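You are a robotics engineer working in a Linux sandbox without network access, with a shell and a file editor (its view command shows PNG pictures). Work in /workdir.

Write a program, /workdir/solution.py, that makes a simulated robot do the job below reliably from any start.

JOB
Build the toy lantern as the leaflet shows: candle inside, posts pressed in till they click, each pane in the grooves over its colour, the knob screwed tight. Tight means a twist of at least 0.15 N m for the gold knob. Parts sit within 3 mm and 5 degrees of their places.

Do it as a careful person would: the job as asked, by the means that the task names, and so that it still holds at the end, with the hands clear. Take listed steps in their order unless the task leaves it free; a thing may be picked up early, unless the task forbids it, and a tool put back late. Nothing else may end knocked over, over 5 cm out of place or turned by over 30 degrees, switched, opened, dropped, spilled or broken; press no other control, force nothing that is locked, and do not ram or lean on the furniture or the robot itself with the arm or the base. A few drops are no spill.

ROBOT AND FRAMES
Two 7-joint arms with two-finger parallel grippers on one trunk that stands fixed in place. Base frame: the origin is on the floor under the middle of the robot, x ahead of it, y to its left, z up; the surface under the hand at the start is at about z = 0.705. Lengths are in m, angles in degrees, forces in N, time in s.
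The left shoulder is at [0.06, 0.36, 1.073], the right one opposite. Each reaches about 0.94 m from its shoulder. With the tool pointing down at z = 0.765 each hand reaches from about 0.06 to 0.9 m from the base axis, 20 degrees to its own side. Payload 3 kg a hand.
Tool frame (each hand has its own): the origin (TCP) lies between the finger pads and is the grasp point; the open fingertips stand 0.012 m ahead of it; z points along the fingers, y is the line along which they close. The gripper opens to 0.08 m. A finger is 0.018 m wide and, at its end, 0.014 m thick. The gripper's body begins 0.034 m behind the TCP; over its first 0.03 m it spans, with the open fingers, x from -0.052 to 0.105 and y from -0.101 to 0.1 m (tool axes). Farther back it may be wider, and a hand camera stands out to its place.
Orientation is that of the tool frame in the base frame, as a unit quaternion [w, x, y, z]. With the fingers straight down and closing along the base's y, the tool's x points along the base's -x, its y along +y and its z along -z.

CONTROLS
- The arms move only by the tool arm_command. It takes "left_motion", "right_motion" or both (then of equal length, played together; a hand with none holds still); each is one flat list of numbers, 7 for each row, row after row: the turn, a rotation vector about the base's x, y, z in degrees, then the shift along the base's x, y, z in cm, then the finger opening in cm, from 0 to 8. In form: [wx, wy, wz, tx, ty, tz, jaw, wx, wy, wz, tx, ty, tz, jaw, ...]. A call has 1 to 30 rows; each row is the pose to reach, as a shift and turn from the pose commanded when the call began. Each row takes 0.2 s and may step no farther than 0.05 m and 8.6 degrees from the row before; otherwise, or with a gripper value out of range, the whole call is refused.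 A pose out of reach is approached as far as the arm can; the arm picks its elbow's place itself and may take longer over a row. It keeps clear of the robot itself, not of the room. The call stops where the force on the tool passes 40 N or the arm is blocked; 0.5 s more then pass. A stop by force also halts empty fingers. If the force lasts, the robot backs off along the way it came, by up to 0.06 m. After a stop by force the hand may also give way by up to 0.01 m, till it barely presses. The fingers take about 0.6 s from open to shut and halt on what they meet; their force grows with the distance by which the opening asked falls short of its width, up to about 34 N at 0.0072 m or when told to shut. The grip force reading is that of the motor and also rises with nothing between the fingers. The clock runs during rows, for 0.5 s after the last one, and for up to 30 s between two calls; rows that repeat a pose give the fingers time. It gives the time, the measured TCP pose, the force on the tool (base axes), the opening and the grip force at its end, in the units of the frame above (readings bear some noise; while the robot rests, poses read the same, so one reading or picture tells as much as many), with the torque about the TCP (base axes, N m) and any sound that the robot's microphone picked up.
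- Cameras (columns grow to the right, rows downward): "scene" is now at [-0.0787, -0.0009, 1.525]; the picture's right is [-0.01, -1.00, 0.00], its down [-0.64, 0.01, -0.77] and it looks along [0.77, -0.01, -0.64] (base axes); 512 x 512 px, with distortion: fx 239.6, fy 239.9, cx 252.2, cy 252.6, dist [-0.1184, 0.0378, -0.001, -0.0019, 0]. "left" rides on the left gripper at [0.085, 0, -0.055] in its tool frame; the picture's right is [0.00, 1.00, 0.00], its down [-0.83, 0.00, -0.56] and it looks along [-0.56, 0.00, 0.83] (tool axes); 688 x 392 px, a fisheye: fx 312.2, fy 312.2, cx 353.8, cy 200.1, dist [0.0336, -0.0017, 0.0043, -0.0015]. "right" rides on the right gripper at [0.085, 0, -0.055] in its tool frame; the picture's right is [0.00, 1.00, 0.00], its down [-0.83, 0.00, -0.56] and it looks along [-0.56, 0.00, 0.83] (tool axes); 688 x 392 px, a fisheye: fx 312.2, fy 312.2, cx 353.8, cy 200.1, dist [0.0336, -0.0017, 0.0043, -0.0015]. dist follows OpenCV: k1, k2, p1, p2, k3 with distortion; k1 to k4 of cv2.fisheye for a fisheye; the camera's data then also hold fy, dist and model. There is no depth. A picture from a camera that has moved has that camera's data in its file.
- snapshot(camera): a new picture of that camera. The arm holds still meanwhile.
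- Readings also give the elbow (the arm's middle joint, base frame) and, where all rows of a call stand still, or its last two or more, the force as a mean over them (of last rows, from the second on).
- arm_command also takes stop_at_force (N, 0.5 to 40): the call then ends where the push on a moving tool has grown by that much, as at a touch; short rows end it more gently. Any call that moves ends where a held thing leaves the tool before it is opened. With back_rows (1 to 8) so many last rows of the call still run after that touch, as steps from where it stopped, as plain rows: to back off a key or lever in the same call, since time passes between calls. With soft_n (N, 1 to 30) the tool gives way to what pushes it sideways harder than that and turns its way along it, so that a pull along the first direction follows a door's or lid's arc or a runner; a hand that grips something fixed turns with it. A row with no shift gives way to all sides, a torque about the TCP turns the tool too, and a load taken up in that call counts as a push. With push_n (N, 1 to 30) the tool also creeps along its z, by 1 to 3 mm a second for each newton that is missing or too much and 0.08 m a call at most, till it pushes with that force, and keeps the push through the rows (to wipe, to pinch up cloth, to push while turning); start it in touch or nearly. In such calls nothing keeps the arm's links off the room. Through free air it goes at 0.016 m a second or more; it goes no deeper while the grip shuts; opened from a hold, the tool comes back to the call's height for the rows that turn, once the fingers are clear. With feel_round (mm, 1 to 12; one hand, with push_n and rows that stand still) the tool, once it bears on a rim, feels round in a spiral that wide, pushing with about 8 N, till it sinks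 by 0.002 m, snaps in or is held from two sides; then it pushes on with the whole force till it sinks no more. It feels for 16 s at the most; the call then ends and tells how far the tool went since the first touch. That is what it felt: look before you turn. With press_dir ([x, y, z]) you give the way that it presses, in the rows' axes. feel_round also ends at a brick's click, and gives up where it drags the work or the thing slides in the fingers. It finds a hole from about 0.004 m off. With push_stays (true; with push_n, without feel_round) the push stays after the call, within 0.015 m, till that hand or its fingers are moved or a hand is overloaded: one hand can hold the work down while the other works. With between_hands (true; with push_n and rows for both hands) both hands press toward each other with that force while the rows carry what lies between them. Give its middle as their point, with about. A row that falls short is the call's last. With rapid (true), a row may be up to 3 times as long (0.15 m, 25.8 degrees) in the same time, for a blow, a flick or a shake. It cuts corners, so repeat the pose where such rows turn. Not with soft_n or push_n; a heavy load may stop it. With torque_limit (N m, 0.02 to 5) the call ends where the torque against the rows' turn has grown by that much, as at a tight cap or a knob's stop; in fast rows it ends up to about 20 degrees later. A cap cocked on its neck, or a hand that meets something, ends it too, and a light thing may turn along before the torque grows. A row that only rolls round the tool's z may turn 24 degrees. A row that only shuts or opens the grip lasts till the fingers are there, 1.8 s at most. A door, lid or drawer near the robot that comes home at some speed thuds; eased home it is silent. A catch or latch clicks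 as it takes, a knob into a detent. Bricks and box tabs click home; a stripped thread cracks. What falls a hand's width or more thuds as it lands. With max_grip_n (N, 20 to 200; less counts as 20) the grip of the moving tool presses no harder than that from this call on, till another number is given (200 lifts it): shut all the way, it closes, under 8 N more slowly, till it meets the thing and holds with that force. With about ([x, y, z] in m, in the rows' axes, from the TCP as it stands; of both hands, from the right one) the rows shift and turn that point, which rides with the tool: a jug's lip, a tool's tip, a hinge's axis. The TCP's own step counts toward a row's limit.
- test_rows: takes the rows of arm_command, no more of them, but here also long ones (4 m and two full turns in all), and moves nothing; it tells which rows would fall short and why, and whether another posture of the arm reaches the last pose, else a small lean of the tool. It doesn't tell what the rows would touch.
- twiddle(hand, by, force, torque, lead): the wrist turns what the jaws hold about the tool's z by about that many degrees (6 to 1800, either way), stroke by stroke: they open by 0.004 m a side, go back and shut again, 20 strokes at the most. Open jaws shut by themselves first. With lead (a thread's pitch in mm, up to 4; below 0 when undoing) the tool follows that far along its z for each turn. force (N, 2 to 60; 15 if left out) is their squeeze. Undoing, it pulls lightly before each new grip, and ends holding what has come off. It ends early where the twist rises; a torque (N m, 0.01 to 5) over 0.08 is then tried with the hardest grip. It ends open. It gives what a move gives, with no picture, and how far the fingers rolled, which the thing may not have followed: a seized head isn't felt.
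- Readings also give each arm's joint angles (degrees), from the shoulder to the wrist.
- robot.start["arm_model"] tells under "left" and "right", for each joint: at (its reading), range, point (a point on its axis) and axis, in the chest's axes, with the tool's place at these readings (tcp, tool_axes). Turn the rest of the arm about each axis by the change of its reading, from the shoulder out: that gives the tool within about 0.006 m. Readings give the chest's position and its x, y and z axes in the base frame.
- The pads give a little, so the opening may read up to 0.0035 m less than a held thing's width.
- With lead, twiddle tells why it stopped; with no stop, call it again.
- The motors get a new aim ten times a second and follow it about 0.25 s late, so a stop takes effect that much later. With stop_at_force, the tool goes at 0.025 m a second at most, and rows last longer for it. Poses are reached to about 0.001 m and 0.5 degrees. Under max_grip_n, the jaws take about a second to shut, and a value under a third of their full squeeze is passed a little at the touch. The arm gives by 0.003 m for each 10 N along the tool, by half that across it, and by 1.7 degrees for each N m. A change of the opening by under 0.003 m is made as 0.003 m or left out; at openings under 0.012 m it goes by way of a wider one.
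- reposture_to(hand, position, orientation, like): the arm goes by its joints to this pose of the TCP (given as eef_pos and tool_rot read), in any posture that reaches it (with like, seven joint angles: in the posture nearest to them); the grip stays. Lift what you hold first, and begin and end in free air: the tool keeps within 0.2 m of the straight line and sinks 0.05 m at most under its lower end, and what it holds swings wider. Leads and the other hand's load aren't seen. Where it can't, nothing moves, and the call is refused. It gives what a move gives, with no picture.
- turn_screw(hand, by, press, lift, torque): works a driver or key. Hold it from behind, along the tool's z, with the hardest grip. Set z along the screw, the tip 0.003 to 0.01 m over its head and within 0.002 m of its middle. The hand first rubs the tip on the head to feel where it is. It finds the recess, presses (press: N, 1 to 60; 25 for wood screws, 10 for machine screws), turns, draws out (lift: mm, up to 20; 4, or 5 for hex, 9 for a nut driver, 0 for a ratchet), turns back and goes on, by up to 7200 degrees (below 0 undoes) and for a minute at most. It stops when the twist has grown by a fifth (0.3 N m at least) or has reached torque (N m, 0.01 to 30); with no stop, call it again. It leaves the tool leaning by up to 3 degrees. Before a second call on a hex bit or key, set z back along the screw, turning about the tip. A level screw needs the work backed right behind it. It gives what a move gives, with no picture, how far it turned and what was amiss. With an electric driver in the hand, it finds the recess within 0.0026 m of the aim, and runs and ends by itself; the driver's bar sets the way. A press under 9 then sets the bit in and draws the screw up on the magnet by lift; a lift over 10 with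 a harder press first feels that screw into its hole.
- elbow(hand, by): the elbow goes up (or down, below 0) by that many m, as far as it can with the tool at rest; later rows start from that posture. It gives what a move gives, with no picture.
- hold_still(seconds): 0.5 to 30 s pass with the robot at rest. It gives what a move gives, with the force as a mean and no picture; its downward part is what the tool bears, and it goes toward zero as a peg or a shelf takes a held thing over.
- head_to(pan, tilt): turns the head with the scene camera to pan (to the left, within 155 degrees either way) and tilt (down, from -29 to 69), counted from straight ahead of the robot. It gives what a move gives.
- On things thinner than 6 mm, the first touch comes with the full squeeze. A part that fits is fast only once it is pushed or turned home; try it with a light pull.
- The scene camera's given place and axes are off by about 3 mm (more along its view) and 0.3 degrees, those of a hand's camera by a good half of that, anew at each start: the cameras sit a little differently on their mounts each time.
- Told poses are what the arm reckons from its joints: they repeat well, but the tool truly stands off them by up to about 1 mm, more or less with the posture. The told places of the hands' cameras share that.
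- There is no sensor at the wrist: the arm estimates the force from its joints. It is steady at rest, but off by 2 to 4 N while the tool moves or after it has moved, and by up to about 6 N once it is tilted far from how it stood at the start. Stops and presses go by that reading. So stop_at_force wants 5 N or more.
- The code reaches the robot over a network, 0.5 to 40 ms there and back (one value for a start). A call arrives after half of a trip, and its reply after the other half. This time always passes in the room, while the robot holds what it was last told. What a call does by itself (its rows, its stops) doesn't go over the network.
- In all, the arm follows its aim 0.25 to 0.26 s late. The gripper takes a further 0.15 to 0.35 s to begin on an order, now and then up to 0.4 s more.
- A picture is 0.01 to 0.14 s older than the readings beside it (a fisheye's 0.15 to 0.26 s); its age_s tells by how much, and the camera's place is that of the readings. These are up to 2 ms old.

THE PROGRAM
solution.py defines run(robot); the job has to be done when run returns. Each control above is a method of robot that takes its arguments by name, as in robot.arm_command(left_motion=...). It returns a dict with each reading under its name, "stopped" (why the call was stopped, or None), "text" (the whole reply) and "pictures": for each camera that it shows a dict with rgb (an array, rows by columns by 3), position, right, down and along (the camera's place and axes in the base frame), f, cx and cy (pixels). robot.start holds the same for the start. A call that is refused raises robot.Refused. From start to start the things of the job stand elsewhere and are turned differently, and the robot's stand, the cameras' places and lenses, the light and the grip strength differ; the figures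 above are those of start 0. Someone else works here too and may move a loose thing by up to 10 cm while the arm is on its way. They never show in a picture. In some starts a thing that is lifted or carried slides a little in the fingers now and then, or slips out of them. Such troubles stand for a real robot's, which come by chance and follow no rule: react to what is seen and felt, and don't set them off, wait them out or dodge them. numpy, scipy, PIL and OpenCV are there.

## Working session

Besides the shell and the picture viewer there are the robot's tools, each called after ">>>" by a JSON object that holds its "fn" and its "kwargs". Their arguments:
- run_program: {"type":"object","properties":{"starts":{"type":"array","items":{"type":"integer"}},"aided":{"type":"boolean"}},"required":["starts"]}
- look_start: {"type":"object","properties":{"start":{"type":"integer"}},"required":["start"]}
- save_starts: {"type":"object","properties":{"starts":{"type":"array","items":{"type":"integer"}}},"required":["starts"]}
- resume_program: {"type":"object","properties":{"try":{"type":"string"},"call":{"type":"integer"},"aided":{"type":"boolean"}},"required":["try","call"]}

Start 0 reads:
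t: 0.0
left_eef_pos: [0.5611, 0.2424, 1.0105]
left_tool_rot: [0.0, 0.0, 1.0, 0.0]
left_ft_force: [0.0, 0.0, 0.0]
left_torque: [0.0, 0.0, 0.0]
left_grip_width: 0.0801
left_grip_force: 0.0
left_joint angles: [8.7, -1.5, 4.4, 129.8, 0.1, 51.7, 13.1]
left_elbow: [0.1321, 0.3419, 1.391]
right_eef_pos: [0.5871, -0.1746, 0.9758]
right_tool_rot: [0.0, 0.0, 1.0, 0.0]
right_ft_force: [0.0, 0.0, 0.0]
right_torque: [0.0, 0.0, 0.0]
right_grip_width: 0.0801
right_grip_force: 0.1
right_joint angles: [13.4, 8.4, 6.1, 122.8, -1.2, 48.8, 20.2]
right_elbow: [0.1819, -0.322, 1.374]
chest position: [-0.0001, -0.0001, 1.073]
chest axes: [[1.0, 0.0, 0.0], [0.0, 1.0, 0.0], [0.0, 0.0, 1.0]]
head pan, tilt: [-0.6, 39.6]
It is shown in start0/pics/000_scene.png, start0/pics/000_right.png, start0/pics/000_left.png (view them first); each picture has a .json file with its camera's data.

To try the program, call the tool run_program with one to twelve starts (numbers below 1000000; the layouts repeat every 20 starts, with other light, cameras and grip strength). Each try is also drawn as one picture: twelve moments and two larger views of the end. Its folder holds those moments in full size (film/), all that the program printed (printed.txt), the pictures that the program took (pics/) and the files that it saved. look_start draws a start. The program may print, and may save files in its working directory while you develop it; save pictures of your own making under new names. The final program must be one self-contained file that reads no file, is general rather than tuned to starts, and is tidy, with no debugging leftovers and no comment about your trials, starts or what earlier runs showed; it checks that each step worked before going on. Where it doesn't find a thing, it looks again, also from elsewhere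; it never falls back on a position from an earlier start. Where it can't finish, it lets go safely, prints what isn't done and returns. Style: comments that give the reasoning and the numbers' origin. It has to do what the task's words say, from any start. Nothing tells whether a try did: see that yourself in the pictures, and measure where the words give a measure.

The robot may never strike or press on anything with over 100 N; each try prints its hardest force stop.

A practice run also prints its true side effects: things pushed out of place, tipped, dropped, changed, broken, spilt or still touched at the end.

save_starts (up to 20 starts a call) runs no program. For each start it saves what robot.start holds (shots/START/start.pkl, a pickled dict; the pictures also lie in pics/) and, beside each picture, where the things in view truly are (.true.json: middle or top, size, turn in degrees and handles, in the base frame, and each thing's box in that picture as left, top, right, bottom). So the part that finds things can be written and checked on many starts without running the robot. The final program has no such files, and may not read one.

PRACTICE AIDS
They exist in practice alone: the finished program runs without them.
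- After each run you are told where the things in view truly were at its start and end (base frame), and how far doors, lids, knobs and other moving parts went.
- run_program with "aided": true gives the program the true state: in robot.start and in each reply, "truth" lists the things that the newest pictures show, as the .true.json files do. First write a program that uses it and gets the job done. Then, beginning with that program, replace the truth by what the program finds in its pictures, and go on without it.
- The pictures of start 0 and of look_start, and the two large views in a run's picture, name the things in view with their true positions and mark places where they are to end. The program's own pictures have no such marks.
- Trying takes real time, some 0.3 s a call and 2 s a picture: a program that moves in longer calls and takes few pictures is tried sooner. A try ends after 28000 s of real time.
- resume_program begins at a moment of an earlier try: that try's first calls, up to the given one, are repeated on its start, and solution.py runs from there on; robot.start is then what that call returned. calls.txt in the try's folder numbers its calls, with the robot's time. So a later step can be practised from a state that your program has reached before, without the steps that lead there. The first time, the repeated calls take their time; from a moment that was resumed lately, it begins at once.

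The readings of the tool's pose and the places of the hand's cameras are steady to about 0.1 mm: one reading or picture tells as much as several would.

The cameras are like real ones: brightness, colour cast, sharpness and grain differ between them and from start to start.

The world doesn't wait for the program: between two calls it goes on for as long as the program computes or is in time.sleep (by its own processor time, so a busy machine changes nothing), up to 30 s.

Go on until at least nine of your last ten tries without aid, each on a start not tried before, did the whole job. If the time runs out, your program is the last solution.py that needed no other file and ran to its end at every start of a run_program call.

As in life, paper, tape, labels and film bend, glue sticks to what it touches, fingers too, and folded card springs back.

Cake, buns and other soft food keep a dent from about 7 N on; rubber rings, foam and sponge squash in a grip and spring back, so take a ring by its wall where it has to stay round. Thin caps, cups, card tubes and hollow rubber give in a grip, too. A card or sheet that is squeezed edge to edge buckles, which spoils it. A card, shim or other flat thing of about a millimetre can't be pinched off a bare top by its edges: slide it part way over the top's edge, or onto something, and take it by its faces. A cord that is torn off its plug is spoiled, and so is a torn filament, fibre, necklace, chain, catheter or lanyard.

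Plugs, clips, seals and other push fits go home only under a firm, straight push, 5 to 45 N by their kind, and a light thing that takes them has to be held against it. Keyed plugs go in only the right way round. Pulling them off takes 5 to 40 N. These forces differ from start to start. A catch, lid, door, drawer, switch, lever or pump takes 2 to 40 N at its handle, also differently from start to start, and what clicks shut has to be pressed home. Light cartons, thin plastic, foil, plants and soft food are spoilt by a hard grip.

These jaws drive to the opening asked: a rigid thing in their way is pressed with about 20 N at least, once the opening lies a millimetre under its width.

```bash
cd /workdir; ls -laR . | head -50; cat start0/pics/*.json; nproc; free -g; python3 -V; python3 -c "import cv2, scipy, numpy; print(cv2.__version__, scipy.__version__, numpy.__version__)"
```

```text
.:
total 16
drwxr-xr-x  4 agent agent 4096 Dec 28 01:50 .
drwxr-xr-x 22 root  root  4096 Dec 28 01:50 ..
drwxr-xr-x  2 agent agent 4096 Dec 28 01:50 pics
drwxr-xr-x  3 agent agent 4096 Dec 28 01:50 start0

./pics:
total 8
drwxr-xr-x 2 agent agent 4096 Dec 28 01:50 .
drwxr-xr-x 4 agent agent 4096 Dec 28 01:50 ..

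./start0:
total 12
drwxr-xr-x 3 agent agent 4096 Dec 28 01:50 .
drwxr-xr-x 4 agent agent 4096 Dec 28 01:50 ..
drwxr-xr-x 2 agent agent 4096 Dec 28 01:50 pics

./start0/pics:
total 1124
drwxr-xr-x 2 agent agent   4096 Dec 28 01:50 .
drwxr-xr-x 3 agent agent   4096 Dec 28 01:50 ..
-rw-r--r-- 1 agent agent    272 Jan  1  1970 000_left.json
-rw-r--r-- 1 agent agent 370645 Jan  1  1970 000_left.png
-rw-r--r-- 1 agent agent    274 Jan  1  1970 000_right.json
-rw-r--r-- 1 agent agent 384693 Jan  1  1970 000_right.png
-rw-r--r-- 1 agent agent    278 Jan  1  1970 000_scene.json
-rw-r--r-- 1 agent agent 371964 Jan  1  1970 000_scene.png
{"position": [0.476, 0.2433, 1.0653], "right": [0.0013, 1.0, 0.0004], "down": [0.8274, -0.0014, 0.5617], "along": [0.5617, -0.0004, -0.8274], "f": 312.2, "cx": 353.8, "cy": 200.1, "fy": 312.2, "dist": [0.0336, -0.0017, 0.0043, -0.0015], "model": "fisheye", "age_s": 0.198}{"position": [0.5017, -0.1752, 1.0306], "right": [0.0011, 1.0, 0.0002], "down": [0.8273, -0.0011, 0.5617], "along": [0.5617, -0.0004, -0.8273], "f": 312.2, "cx": 353.8, "cy": 200.1, "fy": 312.2, "dist": [0.0336, -0.0017, 0.0043, -0.0015], "model": "fisheye", "age_s": 0.174}{"position": [-0.0787, -0.0009, 1.525], "right": [-0.0107, -0.9999, 0.0], "down": [-0.6369, 0.0068, -0.7709], "along": [0.7709, -0.0082, -0.6369], "f": 239.6, "cx": 252.2, "cy": 252.6, "fy": 239.9, "dist": [-0.1184, 0.0378, -0.001, -0.0019, 0], "model": "radial", "age_s": 0.12}2
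               total        used        free      shared  buff/cache   available
Mem:               3           0           3           0           0           3
Swap:              0           0           0
Python 3.13.15
4.12.0 1.16.1 2.3.5
```

View /workdir/start0/pics/000_scene.png

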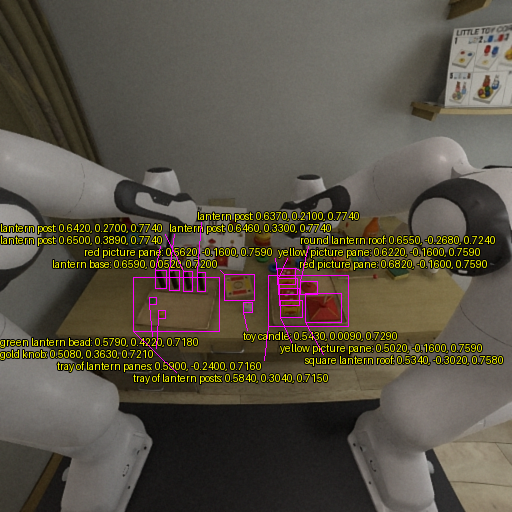

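View /workdir/start0/pics/000_right.png

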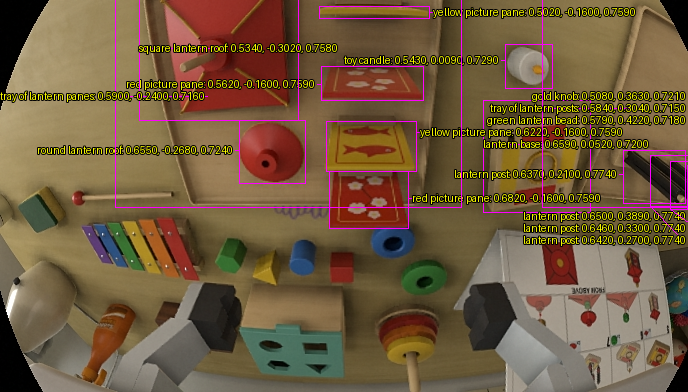

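View /workdir/start0/pics/000_left.png

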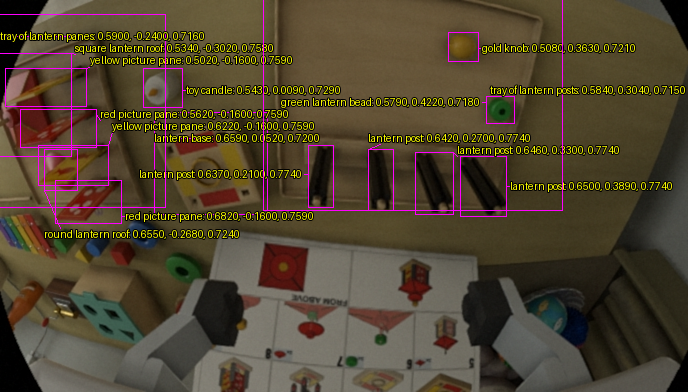

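>>> {"fn": "save_starts", "kwargs": {"starts": [0,1,2,3,4,5,6,7,8,9,10,11,12,13,14,15,16,17,18,19]}}

```text
shots/0: start.pkl, pics/000_scene.true.json, pics/000_right.true.json, pics/000_left.true.json
shots/1: start.pkl, pics/000_scene.true.json, pics/000_right.true.json, pics/000_left.true.json
shots/2: start.pkl, pics/000_scene.true.json, pics/000_right.true.json, pics/000_left.true.json
shots/3: start.pkl, pics/000_scene.true.json, pics/000_right.true.json, pics/000_left.true.json
shots/4: start.pkl, pics/000_scene.true.json, pics/000_right.true.json, pics/000_left.true.json
shots/5: start.pkl, pics/000_scene.true.json, pics/000_right.true.json, pics/000_left.true.json
shots/6: start.pkl, pics/000_scene.true.json, pics/000_right.true.json, pics/000_left.true.json
shots/7: start.pkl, pics/000_scene.true.json, pics/000_right.true.json, pics/000_left.true.json
shots/8: start.pkl, pics/000_scene.true.json, pics/000_right.true.json, pics/000_left.true.json
shots/9: start.pkl, pics/000_scene.true.json, pics/000_right.true.json, pics/000_left.true.json
shots/10: start.pkl, pics/000_scene.true.json, pics/000_right.true.json, pics/000_left.true.json
shots/11: start.pkl, pics/000_scene.true.json, pics/000_right.true.json, pics/000_left.true.json
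shots/12: start.pkl, pics/000_scene.true.json, pics/000_right.true.json, pics/000_left.true.json
shots/13: start.pkl, pics/000_scene.true.json, pics/000_right.true.json, pics/000_left.true.json
shots/14: start.pkl, pics/000_scene.true.json, pics/000_right.true.json, pics/000_left.true.json
shots/15: start.pkl, pics/000_scene.true.json, pics/000_right.true.json, pics/000_left.true.json
shots/16: start.pkl, pics/000_scene.true.json, pics/000_right.true.json, pics/000_left.true.json
shots/17: start.pkl, pics/000_scene.true.json, pics/000_right.true.json, pics/000_left.true.json
shots/18: start.pkl, pics/000_scene.true.json, pics/000_right.true.json, pics/000_left.true.json
shots/19: start.pkl, pics/000_scene.true.json, pics/000_right.true.json, pics/000_left.true.json
```

```bash
cd /workdir; ls -R shots/0; cat shots/0/pics/000_scene.true.json; echo; python3 -c "
import pickle
s=pickle.load(open('shots/0/start.pkl','rb'))
for k,v in s.items():
    if k=='pictures':
        for c,p in v.items():
            print(c,{a:(b if a!='rgb' else b.shape) for a,b in p.items()})
    else: print(k,':',v)
"
```

```text
shots/0:
pics
start.pkl

shots/0/pics:
000_left.json
000_left.png
000_left.true.json
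000_right.json
000_right.png
000_right.true.json
000_scene.json
000_scene.png
000_scene.true.json
{"time_s": 0.0, "things": [{"name": "lantern base", "centre": [0.659, 0.052, 0.72], "size": [0.12, 0.12, 0.03], "yaw": 100.0, "tilt": 0, "foot_top_z": [0.705, 0.735], "box": [224, 274, 254, 300]}, {"name": "toy candle", "centre": [0.543, 0.009, 0.729], "size": [0.036, 0.036, 0.048], "yaw": -113.0, "tilt": 0, "foot_top_z": [0.705, 0.753], "box": [243, 302, 252, 312]}, {"name": "red picture pane", "centre": [0.682, -0.16, 0.759], "size": [0.073, 0.004, 0.098], "yaw": -90.0, "tilt": 2, "foot_top_z": [0.71, 0.808], "box": [277, 268, 295, 284]}, {"name": "yellow picture pane", "centre": [0.622, -0.16, 0.759], "size": [0.073, 0.004, 0.098], "yaw": -90.0, "tilt": 2, "foot_top_z": [0.71, 0.808], "box": [278, 278, 297, 294]}, {"name": "yellow picture pane", "centre": [0.502, -0.16, 0.759], "size": [0.073, 0.004, 0.098], "yaw": -90.0, "tilt": 2, "foot_top_z": [0.71, 0.808], "box": [280, 300, 302, 317]}, {"name": "red picture pane", "centre": [0.562, -0.16, 0.759], "size": [0.073, 0.004, 0.098], "yaw": -90.0, "tilt": 2, "foot_top_z": [0.71, 0.808], "box": [279, 288, 299, 305]}, {"name": "square lantern roof", "centre": [0.534, -0.302, 0.758], "size": [0.124, 0.124, 0.097], "yaw": -90.0, "tilt": 0, "foot_top_z": [0.71, 0.807], "box": [305, 293, 341, 322]}, {"name": "green lantern bead", "centre": [0.579, 0.422, 0.718], "size": [0.028, 0.028, 0.016], "yaw": 60.0, "tilt": 0, "foot_top_z": [0.71, 0.726], "box": [149, 297, 156, 304]}, {"name": "round lantern roof", "centre": [0.655, -0.268, 0.724], "size": [0.076, 0.076, 0.028], "yaw": 95.0, "tilt": 0, "foot_top_z": [0.71, 0.738], "box": [300, 281, 317, 294]}, {"name": "lantern post", "centre": [0.65, 0.389, 0.774], "size": [0.018, 0.018, 0.12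], "yaw": -94.0, "tilt": 0, "foot_top_z": [0.714, 0.834], "box": [155, 270, 166, 288]}, {"name": "lantern post", "centre": [0.646, 0.33, 0.774], "size": [0.018, 0.018, 0.12], "yaw": -94.0, "tilt": 0, "foot_top_z": [0.714, 0.834], "box": [169, 270, 179, 290]}, {"name": "lantern post", "centre": [0.642, 0.27, 0.774], "size": [0.018, 0.018, 0.12], "yaw": -94.0, "tilt": 0, "foot_top_z": [0.714, 0.834], "box": [183, 271, 192, 291]}, {"name": "lantern post", "centre": [0.637, 0.21, 0.774], "size": [0.018, 0.018, 0.12], "yaw": -94.0, "tilt": 0, "foot_top_z": [0.714, 0.834], "box": [197, 272, 205, 291]}, {"name": "gold knob", "centre": [0.508, 0.363, 0.721], "size": [0.028, 0.028, 0.023], "yaw": 74.0, "tilt": 0, "foot_top_z": [0.71, 0.733], "box": [158, 310, 165, 318]}, {"name": "tray of lantern panes", "centre": [0.59, -0.24, 0.716], "size": [0.3, 0.27, 0.023], "yaw": -90.0, "tilt": 0, "foot_top_z": [0.705, 0.728], "box": [268, 275, 348, 326]}, {"name": "tray of lantern posts", "centre": [0.584, 0.304, 0.715], "size": [0.3, 0.27, 0.021], "yaw": -94.0, "tilt": 0, "foot_top_z": [0.705, 0.726], "box": [133, 277, 219, 331]}]}
stopped : None
text : t: 0.0
left_eef_pos: [0.5611, 0.2424, 1.0105]
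left_tool_rot: [0.0, 0.0, 1.0, 0.0]
left_ft_force: [0.0, 0.0, 0.0]
left_torque: [0.0, 0.0, 0.0]
left_grip_width: 0.0801
left_grip_force: 0.0
left_joint angles: [8.7, -1.5, 4.4, 129.8, 0.1, 51.7, 13.1]
left_elbow: [0.1321, 0.3419, 1.391]
right_eef_pos: [0.5871, -0.1746, 0.9758]
right_tool_rot: [0.0, 0.0, 1.0, 0.0]
right_ft_force: [0.0, 0.0, 0.0]
right_torque: [0.0, 0.0, 0.0]
right_grip_width: 0.0801
right_grip_force: 0.1
right_joint angles: [13.4, 8.4, 6.1, 122.8, -1.2, 48.8, 20.2]
right_elbow: [0.1819, -0.322, 1.374]
chest position: [-0.0001, -0.0001, 1.073]
chest axes: [[1.0, 0.0, 0.0], [0.0, 1.0, 0.0], [0.0, 0.0, 1.0]]
head pan, tilt: [-0.6, 39.6]
t : 0.0
left_eef_pos : [0.5611, 0.2424, 1.0105]
left_tool_rot : [0.0, 0.0, 1.0, 0.0]
left_ft_force : [0.0, 0.0, 0.0]
left_torque : [0.0, 0.0, 0.0]
left_grip_width : 0.0801
left_grip_force : 0.0
left_joint angles : [8.7, -1.5, 4.4, 129.8, 0.1, 51.7, 13.1]
left_elbow : [0.1321, 0.3419, 1.391]
right_eef_pos : [0.5871, -0.1746, 0.9758]
right_tool_rot : [0.0, 0.0, 1.0, 0.0]
right_ft_force : [0.0, 0.0, 0.0]
right_torque : [0.0, 0.0, 0.0]
right_grip_width : 0.0801
right_grip_force : 0.1
right_joint angles : [13.4, 8.4, 6.1, 122.8, -1.2, 48.8, 20.2]
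right_elbow : [0.1819, -0.322, 1.374]
chest position : [-0.0001, -0.0001, 1.073]
chest axes : [[1.0, 0.0, 0.0], [0.0, 1.0, 0.0], [0.0, 0.0, 1.0]]
head pan, tilt : [-0.6, 39.6]
scene {'position': array([-7.870e-02, -9.000e-04,  1.525e+00]), 'right': array([-0.0107, -0.9999,  0.    ]), 'down': array([-0.6369,  0.0068, -0.7709]), 'along': array([ 0.7709, -0.0082, -0.6369]), 'f': 239.6, 'cx': 252.2, 'cy': 252.6, 'fy': 239.9, 'dist': array([-0.1184,  0.0378, -0.001 , -0.0019,  0.    ]), 'model': 'radial', 'age_s': 0.12, 'rgb': (512, 512, 3)}
right {'position': array([ 0.5017, -0.1752,  1.0306]), 'right': array([1.1e-03, 1.0e+00, 2.0e-04]), 'down': array([ 0.8273, -0.0011,  0.5617]), 'along': array([ 5.617e-01, -4.000e-04, -8.273e-01]), 'f': 312.2, 'cx': 353.8, 'cy': 200.1, 'fy': 312.2, 'dist': array([ 0.0336, -0.0017,  0.0043, -0.0015]), 'model': 'fisheye', 'age_s': 0.174, 'rgb': (392, 688, 3)}
left {'position': array([0.476 , 0.2433, 1.0653]), 'right': array([1.3e-03, 1.0e+00, 4.0e-04]), 'down': array([ 0.8274, -0.0014,  0.5617]), 'along': array([ 5.617e-01, -4.000e-04, -8.274e-01]), 'f': 312.2, 'cx': 353.8, 'cy': 200.1, 'fy': 312.2, 'dist': array([ 0.0336, -0.0017,  0.0043, -0.0015]), 'model': 'fisheye', 'age_s': 0.198, 'rgb': (392, 688, 3)}
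arm_model : {'left': {'at': [8.74, -1.46, 4.43, 129.78, 0.13, 51.7, 13.06], 'range': [[-164.0, 164.0], [-99.0, 99.0], [-164.0, 164.0], [6.0, 174.0], [-164.0, 164.0], [-33.0, 179.0], [-209.0, 119.0]], 'point': [[0.06, 0.36, 0.0], [0.06, 0.36, 0.0], [0.0521, 0.3612, 0.3159], [0.1324, 0.3424, 0.318], [0.4756, 0.2624, 0.1446], [0.4756, 0.2624, 0.1446], [0.5612, 0.2425, 0.0375]], 'axis': [[0.0, 0.0, -1.0], [0.152, 0.9884, 0.0], [0.0251, -0.0039, -0.9997], [0.2279, 0.9737, 0.002], [-0.7641, 0.1776, 0.6201], [0.2265, 0.974, 0.0002], [0.0004, -0.0003, 1.0]], 'slides': [False, False, False, False, False, False, False], 'tcp': [0.5612, 0.2426, -0.0625], 'tool_axes': [[-1.0, 0.0006, 0.0004], [0.0006, 1.0, 0.0003], [-0.0004, 0.0003, -1.0]]}, 'right': {'at': [13.41, 8.42, 6.07, 122.82, -1.17, 48.84, 20.22], 'range': [[-164.0, 164.0], [-99.0, 99.0], [-164.0, 164.0], [6.0, 174.0], [-164.0, 164.0], [-33.0, 179.0], [-209.0, 119.0]], 'point': [[0.06, -0.36, 0.0], [0.06, -0.36, 0.0], [0.105, -0.3493, 0.3126], [0.1819, -0.322, 0.3006], [0.5047, -0.205, 0.1098], [0.5047, -0.205, 0.1098], [0.5872, -0.1747, 0.0027]], 'axis': [[0.0, 0.0, 1.0], [-0.2319, 0.9727, 0.0], [0.1424, 0.034, 0.9892], [-0.3324, 0.943, 0.0155], [0.7063, 0.2598, -0.6586], [-0.3451, 0.9386, 0.0001], [-0.0005, -0.0001, -1.0]], 'slides': [False, False, False, False, False, False, False], 'tcp': [0.5872, -0.1747, -0.0973], 'tool_axes': [[-1.0, 0.0005, 0.0005], [0.0005, 1.0, -0.0001], [-0.0005, -0.0001, -1.0]]}}
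```

```bash
cd /workdir; python3 -c "
import json,glob
for s in range(20):
    d={}
    for c in ['scene','left','right']:
        t=json.load(open(f'shots/{s}/pics/000_{c}.true.json'))
        things = t if isinstance(t,list) else t.get('things',t)
        for o in things:
            d[json.dumps({k:v for k,v in o.items() if k not in('box',)})]=1
    print('START',s)
    if s<3:
        for k in d: print('  ',k)
"
```

```text
START 0
   {"name": "lantern base", "centre": [0.659, 0.052, 0.72], "size": [0.12, 0.12, 0.03], "yaw": 100.0, "tilt": 0, "foot_top_z": [0.705, 0.735]}
   {"name": "toy candle", "centre": [0.543, 0.009, 0.729], "size": [0.036, 0.036, 0.048], "yaw": -113.0, "tilt": 0, "foot_top_z": [0.705, 0.753]}
   {"name": "red picture pane", "centre": [0.682, -0.16, 0.759], "size": [0.073, 0.004, 0.098], "yaw": -90.0, "tilt": 2, "foot_top_z": [0.71, 0.808]}
   {"name": "yellow picture pane", "centre": [0.622, -0.16, 0.759], "size": [0.073, 0.004, 0.098], "yaw": -90.0, "tilt": 2, "foot_top_z": [0.71, 0.808]}
   {"name": "yellow picture pane", "centre": [0.502, -0.16, 0.759], "size": [0.073, 0.004, 0.098], "yaw": -90.0, "tilt": 2, "foot_top_z": [0.71, 0.808]}
   {"name": "red picture pane", "centre": [0.562, -0.16, 0.759], "size": [0.073, 0.004, 0.098], "yaw": -90.0, "tilt": 2, "foot_top_z": [0.71, 0.808]}
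   {"name": "square lantern roof", "centre": [0.534, -0.302, 0.758], "size": [0.124, 0.124, 0.097], "yaw": -90.0, "tilt": 0, "foot_top_z": [0.71, 0.807]}
   {"name": "green lantern bead", "centre": [0.579, 0.422, 0.718], "size": [0.028, 0.028, 0.016], "yaw": 60.0, "tilt": 0, "foot_top_z": [0.71, 0.726]}
   {"name": "round lantern roof", "centre": [0.655, -0.268, 0.724], "size": [0.076, 0.076, 0.028], "yaw": 95.0, "tilt": 0, "foot_top_z": [0.71, 0.738]}
   {"name": "lantern post", "centre": [0.65, 0.389, 0.774], "size": [0.018, 0.018, 0.12], "yaw": -94.0, "tilt": 0, "foot_top_z": [0.714, 0.834]}
   {"name": "lantern post", "centre": [0.646, 0.33, 0.774], "size": [0.018, 0.018, 0.12], "yaw": -94.0, "tilt": 0, "foot_top_z": [0.714, 0.834]}
   {"name": "lantern post", "centre": [0.642, 0.27, 0.774], "size": [0.018, 0.018, 0.12], "yaw": -94.0, "tilt": 0, "foot_top_z": [0.714, 0.834]}
   {"name": "lantern post", "centre": [0.637, 0.21, 0.774], "size": [0.018, 0.018, 0.12], "yaw": -94.0, "tilt": 0, "foot_top_z": [0.714, 0.834]}
   {"name": "gold knob", "centre": [0.508, 0.363, 0.721], "size": [0.028, 0.028, 0.023], "yaw": 74.0, "tilt": 0, "foot_top_z": [0.71, 0.733]}
   {"name": "tray of lantern panes", "centre": [0.59, -0.24, 0.716], "size": [0.3, 0.27, 0.023], "yaw": -90.0, "tilt": 0, "foot_top_z": [0.705, 0.728]}
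   {"name": "tray of lantern posts", "centre": [0.584, 0.304, 0.715], "size": [0.3, 0.27, 0.021], "yaw": -94.0, "tilt": 0, "foot_top_z": [0.705, 0.726]}
START 1
   {"name": "lantern base", "centre": [0.699, -0.13, 0.72], "size": [0.12, 0.12, 0.03], "yaw": -23.0, "tilt": 0, "foot_top_z": [0.705, 0.735]}
   {"name": "toy candle", "centre": [0.508, -0.056, 0.729], "size": [0.036, 0.036, 0.048], "yaw": 108.0, "tilt": 0, "foot_top_z": [0.705, 0.753]}
   {"name": "red picture pane", "centre": [0.732, -0.36, 0.759], "size": [0.073, 0.004, 0.098], "yaw": -90.0, "tilt": 2, "foot_top_z": [0.71, 0.808]}
   {"name": "yellow picture pane", "centre": [0.672, -0.36, 0.759], "size": [0.073, 0.004, 0.098], "yaw": -90.0, "tilt": 2, "foot_top_z": [0.71, 0.808]}
   {"name": "yellow picture pane", "centre": [0.552, -0.36, 0.759], "size": [0.073, 0.004, 0.098], "yaw": -90.0, "tilt": 2, "foot_top_z": [0.71, 0.808]}
   {"name": "red picture pane", "centre": [0.612, -0.36, 0.759], "size": [0.073, 0.004, 0.098], "yaw": -90.0, "tilt": 2, "foot_top_z": [0.71, 0.808]}
   {"name": "square lantern roof", "centre": [0.584, -0.502, 0.758], "size": [0.124, 0.124, 0.097], "yaw": -90.0, "tilt": 0, "foot_top_z": [0.71, 0.807]}
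   {"name": "green lantern bead", "centre": [0.535, -0.122, 0.713], "size": [0.028, 0.028, 0.016], "yaw": -80.0, "tilt": 0, "foot_top_z": [0.705, 0.721]}
   {"name": "round lantern roof", "centre": [0.715, -0.469, 0.724], "size": [0.076, 0.076, 0.028], "yaw": -134.0, "tilt": 0, "foot_top_z": [0.71, 0.738]}
   {"name": "lantern post", "centre": [0.705, 0.23, 0.774], "size": [0.018, 0.018, 0.12], "yaw": -90.0, "tilt": 0, "foot_top_z": [0.714, 0.834]}
   {"name": "lantern post", "centre": [0.705, 0.17, 0.774], "size": [0.018, 0.018, 0.12], "yaw": -90.0, "tilt": 0, "foot_top_z": [0.714, 0.834]}
   {"name": "lantern post", "centre": [0.705, 0.11, 0.774], "size": [0.018, 0.018, 0.12], "yaw": -90.0, "tilt": 0, "foot_top_z": [0.714, 0.834]}
   {"name": "lantern post", "centre": [0.705, 0.05, 0.774], "size": [0.018, 0.018, 0.12], "yaw": -90.0, "tilt": 0, "foot_top_z": [0.714, 0.834]}
   {"name": "gold knob", "centre": [0.614, 0.065, 0.721], "size": [0.028, 0.028, 0.023], "yaw": -3.0, "tilt": 0, "foot_top_z": [0.71, 0.733]}
   {"name": "tray of lantern posts", "centre": [0.645, 0.14, 0.715], "size": [0.3, 0.27, 0.021], "yaw": -90.0, "tilt": 0, "foot_top_z": [0.705, 0.726]}
   {"name": "tray of lantern panes", "centre": [0.64, -0.44, 0.716], "size": [0.3, 0.27, 0.023], "yaw": -90.0, "tilt": 0, "foot_top_z": [0.705, 0.728]}
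START 2
   {"name": "lantern base", "centre": [0.573, -0.07, 0.72], "size": [0.12, 0.12, 0.03], "yaw": 92.0, "tilt": 0, "foot_top_z": [0.705, 0.735]}
   {"name": "toy candle", "centre": [0.449, -0.179, 0.729], "size": [0.036, 0.036, 0.048], "yaw": 127.0, "tilt": 0, "foot_top_z": [0.705, 0.753]}
   {"name": "red picture pane", "centre": [0.634, -0.308, 0.759], "size": [0.073, 0.004, 0.098], "yaw": -91.0, "tilt": 2, "foot_top_z": [0.71, 0.808]}
   {"name": "yellow picture pane", "centre": [0.574, -0.307, 0.759], "size": [0.073, 0.004, 0.098], "yaw": -91.0, "tilt": 2, "foot_top_z": [0.71, 0.808]}
   {"name": "yellow picture pane", "centre": [0.454, -0.304, 0.759], "size": [0.073, 0.004, 0.098], "yaw": -91.0, "tilt": 2, "foot_top_z": [0.71, 0.808]}
   {"name": "red picture pane", "centre": [0.514, -0.305, 0.759], "size": [0.073, 0.004, 0.098], "yaw": -91.0, "tilt": 2, "foot_top_z": [0.71, 0.808]}
   {"name": "square lantern roof", "centre": [0.484, -0.447, 0.758], "size": [0.124, 0.124, 0.097], "yaw": -91.0, "tilt": 0, "foot_top_z": [0.71, 0.807]}
   {"name": "green lantern bead", "centre": [0.379, 0.085, 0.713], "size": [0.028, 0.028, 0.016], "yaw": -78.0, "tilt": 0, "foot_top_z": [0.705, 0.721]}
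   {"name": "round lantern roof", "centre": [0.623, -0.475, 0.724], "size": [0.076, 0.076, 0.028], "yaw": 40.0, "tilt": 0, "foot_top_z": [0.71, 0.738]}
   {"name": "lantern post", "centre": [0.61, 0.261, 0.774], "size": [0.018, 0.018, 0.12], "yaw": -86.0, "tilt": 0, "foot_top_z": [0.714, 0.834]}
   {"name": "lantern post", "centre": [0.613, 0.202, 0.774], "size": [0.018, 0.018, 0.12], "yaw": -86.0, "tilt": 0, "foot_top_z": [0.714, 0.834]}
   {"name": "lantern post", "centre": [0.617, 0.142, 0.774], "size": [0.018, 0.018, 0.12], "yaw": -86.0, "tilt": 0, "foot_top_z": [0.714, 0.834]}
   {"name": "lantern post", "centre": [0.621, 0.082, 0.774], "size": [0.018, 0.018, 0.12], "yaw": -86.0, "tilt": 0, "foot_top_z": [0.714, 0.834]}
   {"name": "gold knob", "centre": [0.539, 0.251, 0.721], "size": [0.028, 0.028, 0.023], "yaw": -130.0, "tilt": 0, "foot_top_z": [0.71, 0.733]}
   {"name": "tray of lantern posts", "centre": [0.555, 0.168, 0.715], "size": [0.3, 0.27, 0.021], "yaw": -86.0, "tilt": 0, "foot_top_z": [0.705, 0.726]}
   {"name": "lantern leaflet", "centre": [0.883, 0.089, 0.838], "size": [0.42, 0.193, 0.265], "yaw": -80.0, "tilt": 0, "foot_top_z": [0.705, 0.97]}
START 3
START 4
START 5
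START 6
START 7
START 8
START 9
START 10
START 11
START 12
START 13
START 14
START 15
START 16
START 17
START 18
START 19
```

```bash
cd /workdir; cat > tools_show.py <<'E'
import json,pickle,numpy as np
def truth(s):
    d={}
    for c in ['scene','left','right']:
        t=json.load(open(f'shots/{s}/pics/000_{c}.true.json'))
        for o in t['things']:
            d[json.dumps({k:v for k,v in o.items() if k not in('box',)})]=1
    return [json.loads(k) for k in d]
if __name__=='__main__':
    for s in range(20):
        T=truth(s)
        st=pickle.load(open(f'shots/{s}/start.pkl','rb'))
        print('START',s,st['left_eef_pos'],st['right_eef_pos'],st['head pan, tilt'],st['chest position'])
        print('   ',' | '.join(f"{o['name'].replace('lantern ','').replace('picture ','')} {o['centre'][0]:.3f},{o['centre'][1]:.3f},{o['foot_top_z'][0]:.3f} y{o['yaw']:.0f}" for o in T))
E
python3 tools_show.py
python3 -c "
import pickle,numpy as np
from PIL import Image
s=pickle.load(open('shots/0/start.pkl','rb'))
ims=[Image.fromarray(s['pictures'][c]['rgb']).resize((1376,784),Image.LANCZOS) for c in ['left','right']]
o=Image.new('RGB',(1376,1568)); o.paste(ims[0],(0,0)); o.paste(ims[1],(0,784)); o.save('pics/s0.png')
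"
```

```text
START 0 [0.5611, 0.2424, 1.0105] [0.5871, -0.1746, 0.9758] [-0.6, 39.6] [-0.0001, -0.0001, 1.073]
    base 0.659,0.052,0.705 y100 | toy candle 0.543,0.009,0.705 y-113 | red pane 0.682,-0.160,0.710 y-90 | yellow pane 0.622,-0.160,0.710 y-90 | yellow pane 0.502,-0.160,0.710 y-90 | red pane 0.562,-0.160,0.710 y-90 | square roof 0.534,-0.302,0.710 y-90 | green bead 0.579,0.422,0.710 y60 | round roof 0.655,-0.268,0.710 y95 | post 0.650,0.389,0.714 y-94 | post 0.646,0.330,0.714 y-94 | post 0.642,0.270,0.714 y-94 | post 0.637,0.210,0.714 y-94 | gold knob 0.508,0.363,0.710 y74 | tray of panes 0.590,-0.240,0.705 y-90 | tray of posts 0.584,0.304,0.705 y-94
START 1 [0.5174, 0.1151, 1.0123] [0.5408, -0.3473, 1.0583] [-10.8, 46.4] [0.0, -0.0001, 1.073]
    base 0.699,-0.130,0.705 y-23 | toy candle 0.508,-0.056,0.705 y108 | red pane 0.732,-0.360,0.710 y-90 | yellow pane 0.672,-0.360,0.710 y-90 | yellow pane 0.552,-0.360,0.710 y-90 | red pane 0.612,-0.360,0.710 y-90 | square roof 0.584,-0.502,0.710 y-90 | green bead 0.535,-0.122,0.705 y-80 | round roof 0.715,-0.469,0.710 y-134 | post 0.705,0.230,0.714 y-90 | post 0.705,0.170,0.714 y-90 | post 0.705,0.110,0.714 y-90 | post 0.705,0.050,0.714 y-90 | gold knob 0.614,0.065,0.710 y-3 | tray of posts 0.645,0.140,0.705 y-90 | tray of panes 0.640,-0.440,0.705 y-90
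START 2 [0.5908, 0.1359, 0.9901] [0.6188, -0.3167, 1.0581] [-11.7, 54.9] [0.0, -0.0001, 1.0728]
    base 0.573,-0.070,0.705 y92 | toy candle 0.449,-0.179,0.705 y127 | red pane 0.634,-0.308,0.710 y-91 | yellow pane 0.574,-0.307,0.710 y-91 | yellow pane 0.454,-0.304,0.710 y-91 | red pane 0.514,-0.305,0.710 y-91 | square roof 0.484,-0.447,0.710 y-91 | green bead 0.379,0.085,0.705 y-78 | round roof 0.623,-0.475,0.710 y40 | post 0.610,0.261,0.714 y-86 | post 0.613,0.202,0.714 y-86 | post 0.617,0.142,0.714 y-86 | post 0.621,0.082,0.714 y-86 | gold knob 0.539,0.251,0.710 y-130 | tray of posts 0.555,0.168,0.705 y-86 | leaflet 0.883,0.089,0.705 y-80
START 3 [0.4586, 0.294, 0.9774] [0.647, -0.1591, 0.9925] [6.7, 45.6] [0.0, -0.0, 1.0731]
    base 0.503,0.067,0.705 y-175 | toy candle 0.489,0.554,0.705 y132 | red pane 0.532,-0.160,0.710 y-90 | yellow pane 0.472,-0.160,0.710 y-90 | yellow pane 0.352,-0.160,0.710 y-90 | red pane 0.412,-0.160,0.710 y-90 | square roof 0.384,-0.302,0.710 y-90 | green bead 0.318,0.538,0.705 y21 | round roof 0.520,-0.295,0.710 y-90 | post 0.505,0.430,0.714 y-90 | post 0.505,0.370,0.714 y-90 | post 0.505,0.310,0.714 y-90 | post 0.505,0.250,0.714 y-90 | gold knob 0.286,0.226,0.705 y52 | tray of posts 0.445,0.340,0.705 y-90 | red cube block 0.680,-0.190,0.705 y-90
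START 4 [0.5375, 0.2402, 0.9778] [0.5802, -0.2302, 1.0533] [-1.3, 48.9] [-0.0, -0.0, 1.0731]
    base 0.661,-0.030,0.705 y102 | toy candle 0.582,0.346,0.710 y-83 | red pane 0.682,-0.260,0.710 y-90 | yellow pane 0.622,-0.260,0.710 y-90 | yellow pane 0.502,-0.260,0.710 y-90 | red pane 0.562,-0.260,0.710 y-90 | square roof 0.534,-0.402,0.710 y-90 | green bead 0.507,0.451,0.705 y124 | round roof 0.676,-0.373,0.710 y-42 | post 0.665,0.315,0.714 y-88 | post 0.667,0.255,0.714 y-88 | post 0.669,0.195,0.714 y-88 | post 0.671,0.135,0.714 y-88 | gold knob 0.462,0.000,0.705 y81 | tray of posts 0.608,0.223,0.705 y-88 | tray of panes 0.590,-0.340,0.705 y-90
START 5 [0.5509, 0.0962, 0.9924] [0.5044, -0.3166, 0.9594] [-8.7, 41.2] [-0.0001, -0.0001, 1.0728]
    base 0.568,-0.129,0.705 y-128 | toy candle 0.390,0.248,0.705 y-144 | red pane 0.632,-0.310,0.710 y-90 | yellow pane 0.572,-0.310,0.710 y-90 | yellow pane 0.452,-0.310,0.710 y-90 | red pane 0.512,-0.310,0.710 y-90 | square roof 0.484,-0.452,0.710 y-90 | green bead 0.434,-0.062,0.705 y51 | round roof 0.605,-0.415,0.710 y98 | post 0.615,0.261,0.714 y-91 | post 0.613,0.201,0.714 y-91 | post 0.612,0.141,0.714 y-91 | post 0.610,0.081,0.714 y-91 | gold knob 0.386,0.133,0.705 y-147 | tray of panes 0.540,-0.390,0.705 y-90 | tray of posts 0.552,0.172,0.705 y-91
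START 6 [0.4662, 0.2512, 1.0267] [0.5242, -0.1542, 1.0274] [8.9, 40.6] [-0.0001, -0.0001, 1.0732]
    base 0.638,0.015,0.705 y67 | toy candle 0.482,0.009,0.705 y-101 | red pane 0.682,-0.160,0.710 y-90 | yellow pane 0.622,-0.160,0.710 y-90 | yellow pane 0.502,-0.160,0.710 y-90 | red pane 0.562,-0.160,0.710 y-90 | square roof 0.534,-0.302,0.710 y-90 | green bead 0.475,0.549,0.705 y64 | round roof 0.670,-0.295,0.710 y-90 | post 0.658,0.421,0.714 y-92 | post 0.656,0.361,0.714 y-92 | post 0.654,0.301,0.714 y-92 | post 0.652,0.241,0.714 y-92 | gold knob 0.596,0.398,0.710 y-124 | tray of panes 0.590,-0.240,0.705 y-90 | tray of posts 0.595,0.333,0.705 y-92
START 7 [0.6457, 0.1985, 1.0381] [0.572, -0.3952, 1.0135] [-9.1, 48.8] [-0.0001, -0.0, 1.073]
    base 0.524,-0.076,0.705 y-127 | toy candle 0.438,0.221,0.710 y108 | red pane 0.582,-0.310,0.710 y-90 | yellow pane 0.522,-0.310,0.710 y-90 | yellow pane 0.402,-0.310,0.710 y-90 | red pane 0.462,-0.310,0.710 y-90 | square roof 0.434,-0.452,0.710 y-90 | green bead 0.389,0.152,0.710 y95 | round roof 0.355,-0.200,0.705 y-165 | post 0.555,0.280,0.714 y-90 | post 0.555,0.220,0.714 y-90 | post 0.555,0.160,0.714 y-90 | post 0.555,0.100,0.714 y-90 | gold knob 0.371,-0.012,0.705 y-50 | leaflet 0.787,0.079,0.705 y-79 | tray of panes 0.490,-0.390,0.705 y-90
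START 8 [0.6515, 0.2274, 1.0482] [0.5157, -0.2753, 1.0156] [-1.8, 38.2] [-0.0001, -0.0001, 1.0731]
    base 0.603,-0.046,0.705 y29 | toy candle 0.513,0.317,0.710 y29 | red pane 0.632,-0.260,0.710 y-90 | yellow pane 0.572,-0.260,0.710 y-90 | yellow pane 0.452,-0.260,0.710 y-90 | red pane 0.512,-0.260,0.710 y-90 | square roof 0.484,-0.402,0.710 y-90 | green bead 0.451,-0.047,0.705 y-166 | round roof 0.620,-0.395,0.710 y-90 | post 0.605,0.330,0.714 y-90 | post 0.605,0.270,0.714 y-90 | post 0.605,0.210,0.714 y-90 | post 0.605,0.150,0.714 y-90 | gold knob 0.550,0.420,0.705 y53 | tray of panes 0.540,-0.340,0.705 y-90 | leaflet 0.819,0.142,0.705 y-90
START 9 [0.5817, 0.3092, 0.9808] [0.6338, -0.2722, 0.9513] [-0.8, 49.6] [-0.0001, -0.0001, 1.0731]
    base 0.490,0.024,0.705 y158 | toy candle 0.366,0.077,0.705 y-43 | red pane 0.581,-0.201,0.710 y-91 | yellow pane 0.521,-0.200,0.710 y-91 | yellow pane 0.401,-0.198,0.710 y-91 | red pane 0.461,-0.199,0.710 y-91 | square roof 0.432,-0.341,0.710 y-91 | green bead 0.344,0.188,0.705 y-86 | round roof 0.552,-0.388,0.710 y0 | post 0.555,0.380,0.714 y-90 | post 0.555,0.320,0.714 y-90 | post 0.555,0.260,0.714 y-90 | post 0.555,0.200,0.714 y-90 | gold knob 0.400,0.261,0.710 y132 | blue cylinder block 0.708,-0.293,0.705 y-73 | red cube block 0.730,-0.240,0.705 y-90
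START 10 [0.5091, 0.176, 1.0147] [0.4974, -0.1673, 1.0537] [-0.2, 39.9] [-0.0001, 0.0, 1.073]
    base 0.648,0.028,0.705 y-163 | toy candle 0.526,0.502,0.705 y-174 | red pane 0.682,-0.210,0.710 y-90 | yellow pane 0.622,-0.210,0.710 y-90 | yellow pane 0.502,-0.210,0.710 y-90 | red pane 0.562,-0.210,0.710 y-90 | square roof 0.534,-0.352,0.710 y-90 | green bead 0.591,0.488,0.705 y19 | round roof 0.677,-0.337,0.710 y-49 | post 0.646,0.376,0.714 y-88 | post 0.648,0.316,0.714 y-88 | post 0.650,0.256,0.714 y-88 | post 0.652,0.196,0.714 y-88 | gold knob 0.480,0.363,0.710 y-130 | tray of posts 0.589,0.284,0.705 y-88 | tray of panes 0.590,-0.290,0.705 y-90
START 11 [0.5804, 0.1729, 1.0459] [0.4714, -0.2982, 1.0467] [-6.9, 57.1] [-0.0, 0.0001, 1.0729]
    base 0.611,-0.083,0.705 y-41 | toy candle 0.464,-0.131,0.705 y-28 | red pane 0.632,-0.310,0.710 y-90 | yellow pane 0.572,-0.310,0.710 y-90 | yellow pane 0.452,-0.310,0.710 y-90 | red pane 0.512,-0.310,0.710 y-90 | square roof 0.484,-0.452,0.710 y-90 | green bead 0.551,0.299,0.710 y146 | round roof 0.620,-0.445,0.710 y-90 | post 0.605,0.280,0.714 y-90 | post 0.605,0.220,0.714 y-90 | post 0.605,0.160,0.714 y-90 | post 0.605,0.100,0.714 y-90 | gold knob 0.381,0.264,0.705 y-23 | tray of posts 0.545,0.190,0.705 y-90 | tray of panes 0.540,-0.390,0.705 y-90
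START 12 [0.5983, 0.2049, 0.9786] [0.4844, -0.2224, 1.0458] [-12.0, 41.5] [-0.0003, -0.0002, 1.073]
    base 0.688,-0.020,0.705 y163 | toy candle 0.622,0.165,0.710 y21 | red pane 0.732,-0.260,0.710 y-90 | yellow pane 0.672,-0.260,0.710 y-90 | yellow pane 0.552,-0.260,0.710 y-90 | red pane 0.612,-0.260,0.710 y-90 | square roof 0.584,-0.402,0.710 y-90 | green bead 0.567,-0.049,0.705 y-143 | round roof 0.715,-0.406,0.710 y-153 | post 0.709,0.319,0.714 y-94 | post 0.704,0.259,0.714 y-94 | post 0.700,0.200,0.714 y-94 | post 0.695,0.140,0.714 y-94 | gold knob 0.529,0.231,0.710 y-100 | tray of posts 0.642,0.234,0.705 y-94 | tray of panes 0.640,-0.340,0.705 y-90
START 13 [0.5731, 0.1853, 1.042] [0.4716, -0.233, 1.0594] [-2.0, 55.2] [0.0001, 0.0001, 1.0732]
    base 0.706,-0.010,0.705 y65 | toy candle 0.474,0.184,0.705 y-95 | red pane 0.732,-0.210,0.710 y-90 | yellow pane 0.672,-0.210,0.710 y-90 | yellow pane 0.552,-0.210,0.710 y-90 | red pane 0.612,-0.210,0.710 y-90 | square roof 0.584,-0.352,0.710 y-90 | green bead 0.638,0.219,0.710 y-48 | round roof 0.720,-0.345,0.710 y-90 | post 0.705,0.380,0.714 y-90 | post 0.705,0.320,0.714 y-90 | post 0.705,0.260,0.714 y-90 | post 0.705,0.200,0.714 y-90 | gold knob 0.502,0.004,0.705 y107 | tray of posts 0.645,0.290,0.705 y-90 | tray of panes 0.640,-0.290,0.705 y-90
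START 14 [0.6794, 0.1353, 0.9787] [0.4894, -0.3371, 0.9676] [-10.9, 50.2] [-0.0, -0.0002, 1.0729]
    base 0.619,-0.115,0.705 y138 | toy candle 0.476,-0.083,0.705 y37 | red pane 0.632,-0.310,0.710 y-90 | yellow pane 0.572,-0.310,0.710 y-90 | yellow pane 0.452,-0.310,0.710 y-90 | red pane 0.512,-0.310,0.710 y-90 | square roof 0.484,-0.452,0.710 y-90 | green bead 0.433,0.206,0.710 y100 | round roof 0.620,-0.445,0.710 y-90 | post 0.613,0.243,0.714 y-96 | post 0.607,0.183,0.714 y-96 | post 0.601,0.124,0.714 y-96 | post 0.594,0.064,0.714 y-96 | gold knob 0.539,0.254,0.710 y-40 | leaflet 0.859,0.068,0.705 y-88 | tray of panes 0.540,-0.390,0.705 y-90
START 15 [0.6654, 0.1444, 1.0144] [0.5886, -0.331, 1.051] [-5.3, 51.1] [0.0001, -0.0, 1.0731]
    base 0.505,-0.109,0.705 y-35 | toy candle 0.349,-0.131,0.705 y-10 | red pane 0.582,-0.310,0.710 y-90 | yellow pane 0.522,-0.310,0.710 y-90 | yellow pane 0.402,-0.310,0.710 y-90 | red pane 0.462,-0.310,0.710 y-90 | square roof 0.434,-0.452,0.710 y-90 | green bead 0.373,0.369,0.705 y128 | round roof 0.570,-0.445,0.710 y-90 | post 0.542,0.256,0.714 y-86 | post 0.546,0.197,0.714 y-86 | post 0.551,0.137,0.714 y-86 | post 0.555,0.077,0.714 y-86 | gold knob 0.408,0.185,0.710 y-20 | leaflet 0.799,0.087,0.705 y-100 | tray of posts 0.489,0.163,0.705 y-86
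START 16 [0.5142, 0.2763, 1.0182] [0.5243, -0.2178, 0.953] [3.4, 61.8] [0.0001, -0.0, 1.0731]
    base 0.489,0.038,0.705 y100 | toy candle 0.427,0.420,0.710 y-61 | red pane 0.532,-0.160,0.710 y-90 | yellow pane 0.472,-0.160,0.710 y-90 | yellow pane 0.352,-0.160,0.710 y-90 | red pane 0.412,-0.160,0.710 y-90 | square roof 0.384,-0.302,0.710 y-90 | green bead 0.328,0.441,0.710 y60 | round roof 0.503,-0.317,0.710 y88 | post 0.505,0.430,0.714 y-90 | post 0.505,0.370,0.714 y-90 | post 0.505,0.310,0.714 y-90 | post 0.505,0.250,0.714 y-90 | gold knob 0.339,0.072,0.705 y-163 | tray of panes 0.440,-0.240,0.705 y-90 | blue cylinder block 0.658,-0.243,0.705 y-73
START 17 [0.5807, 0.2141, 0.9572] [0.4375, -0.2768, 0.9594] [-9.4, 41.7] [0.0, 0.0001, 1.073]
    base 0.606,-0.069,0.705 y123 | toy candle 0.528,0.167,0.710 y19 | red pane 0.633,-0.253,0.710 y-93 | yellow pane 0.573,-0.251,0.710 y-93 | yellow pane 0.453,-0.245,0.710 y-93 | red pane 0.513,-0.248,0.710 y-93 | square roof 0.479,-0.389,0.710 y-93 | green bead 0.430,0.115,0.710 y108 | round roof 0.623,-0.360,0.710 y-109 | post 0.608,0.322,0.714 y-93 | post 0.605,0.262,0.714 y-93 | post 0.602,0.202,0.714 y-93 | post 0.598,0.142,0.714 y-93 | gold knob 0.430,0.309,0.710 y-167 | tray of posts 0.543,0.235,0.705 y-93 | tray of panes 0.538,-0.329,0.705 y-93
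START 18 [0.6684, 0.1377, 1.0305] [0.5164, -0.273, 1.0259] [-8.5, 51.8] [0.0001, -0.0001, 1.073]
    base 0.618,-0.101,0.705 y105 | toy candle 0.507,0.155,0.710 y-32 | red pane 0.682,-0.310,0.710 y-90 | yellow pane 0.622,-0.310,0.710 y-90 | yellow pane 0.502,-0.310,0.710 y-90 | red pane 0.562,-0.310,0.710 y-90 | square roof 0.534,-0.452,0.710 y-90 | green bead 0.507,-0.163,0.705 y27 | round roof 0.655,-0.418,0.710 y93 | post 0.655,0.280,0.714 y-90 | post 0.655,0.220,0.714 y-90 | post 0.655,0.160,0.714 y-90 | post 0.655,0.100,0.714 y-90 | gold knob 0.436,0.204,0.705 y91 | tray of posts 0.595,0.190,0.705 y-90 | leaflet 0.906,0.104,0.705 y-98
START 19 [0.5853, 0.2597, 0.9684] [0.5549, -0.3277, 1.0527] [-0.1, 41.6] [-0.0001, 0.0, 1.073]
    base 0.716,-0.075,0.705 y7 | toy candle 0.588,-0.059,0.705 y53 | red pane 0.734,-0.250,0.710 y-91 | yellow pane 0.674,-0.249,0.710 y-91 | yellow pane 0.554,-0.248,0.710 y-91 | red pane 0.614,-0.249,0.710 y-91 | square roof 0.584,-0.390,0.710 y-91 | green bead 0.625,0.319,0.710 y-30 | round roof 0.720,-0.385,0.710 y-91 | post 0.705,0.330,0.714 y-90 | post 0.705,0.270,0.714 y-90 | post 0.705,0.210,0.714 y-90 | post 0.705,0.150,0.714 y-90 | gold knob 0.528,0.176,0.710 y91 | tray of posts 0.645,0.240,0.705 y-90 | tray of panes 0.641,-0.329,0.705 y-91
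```

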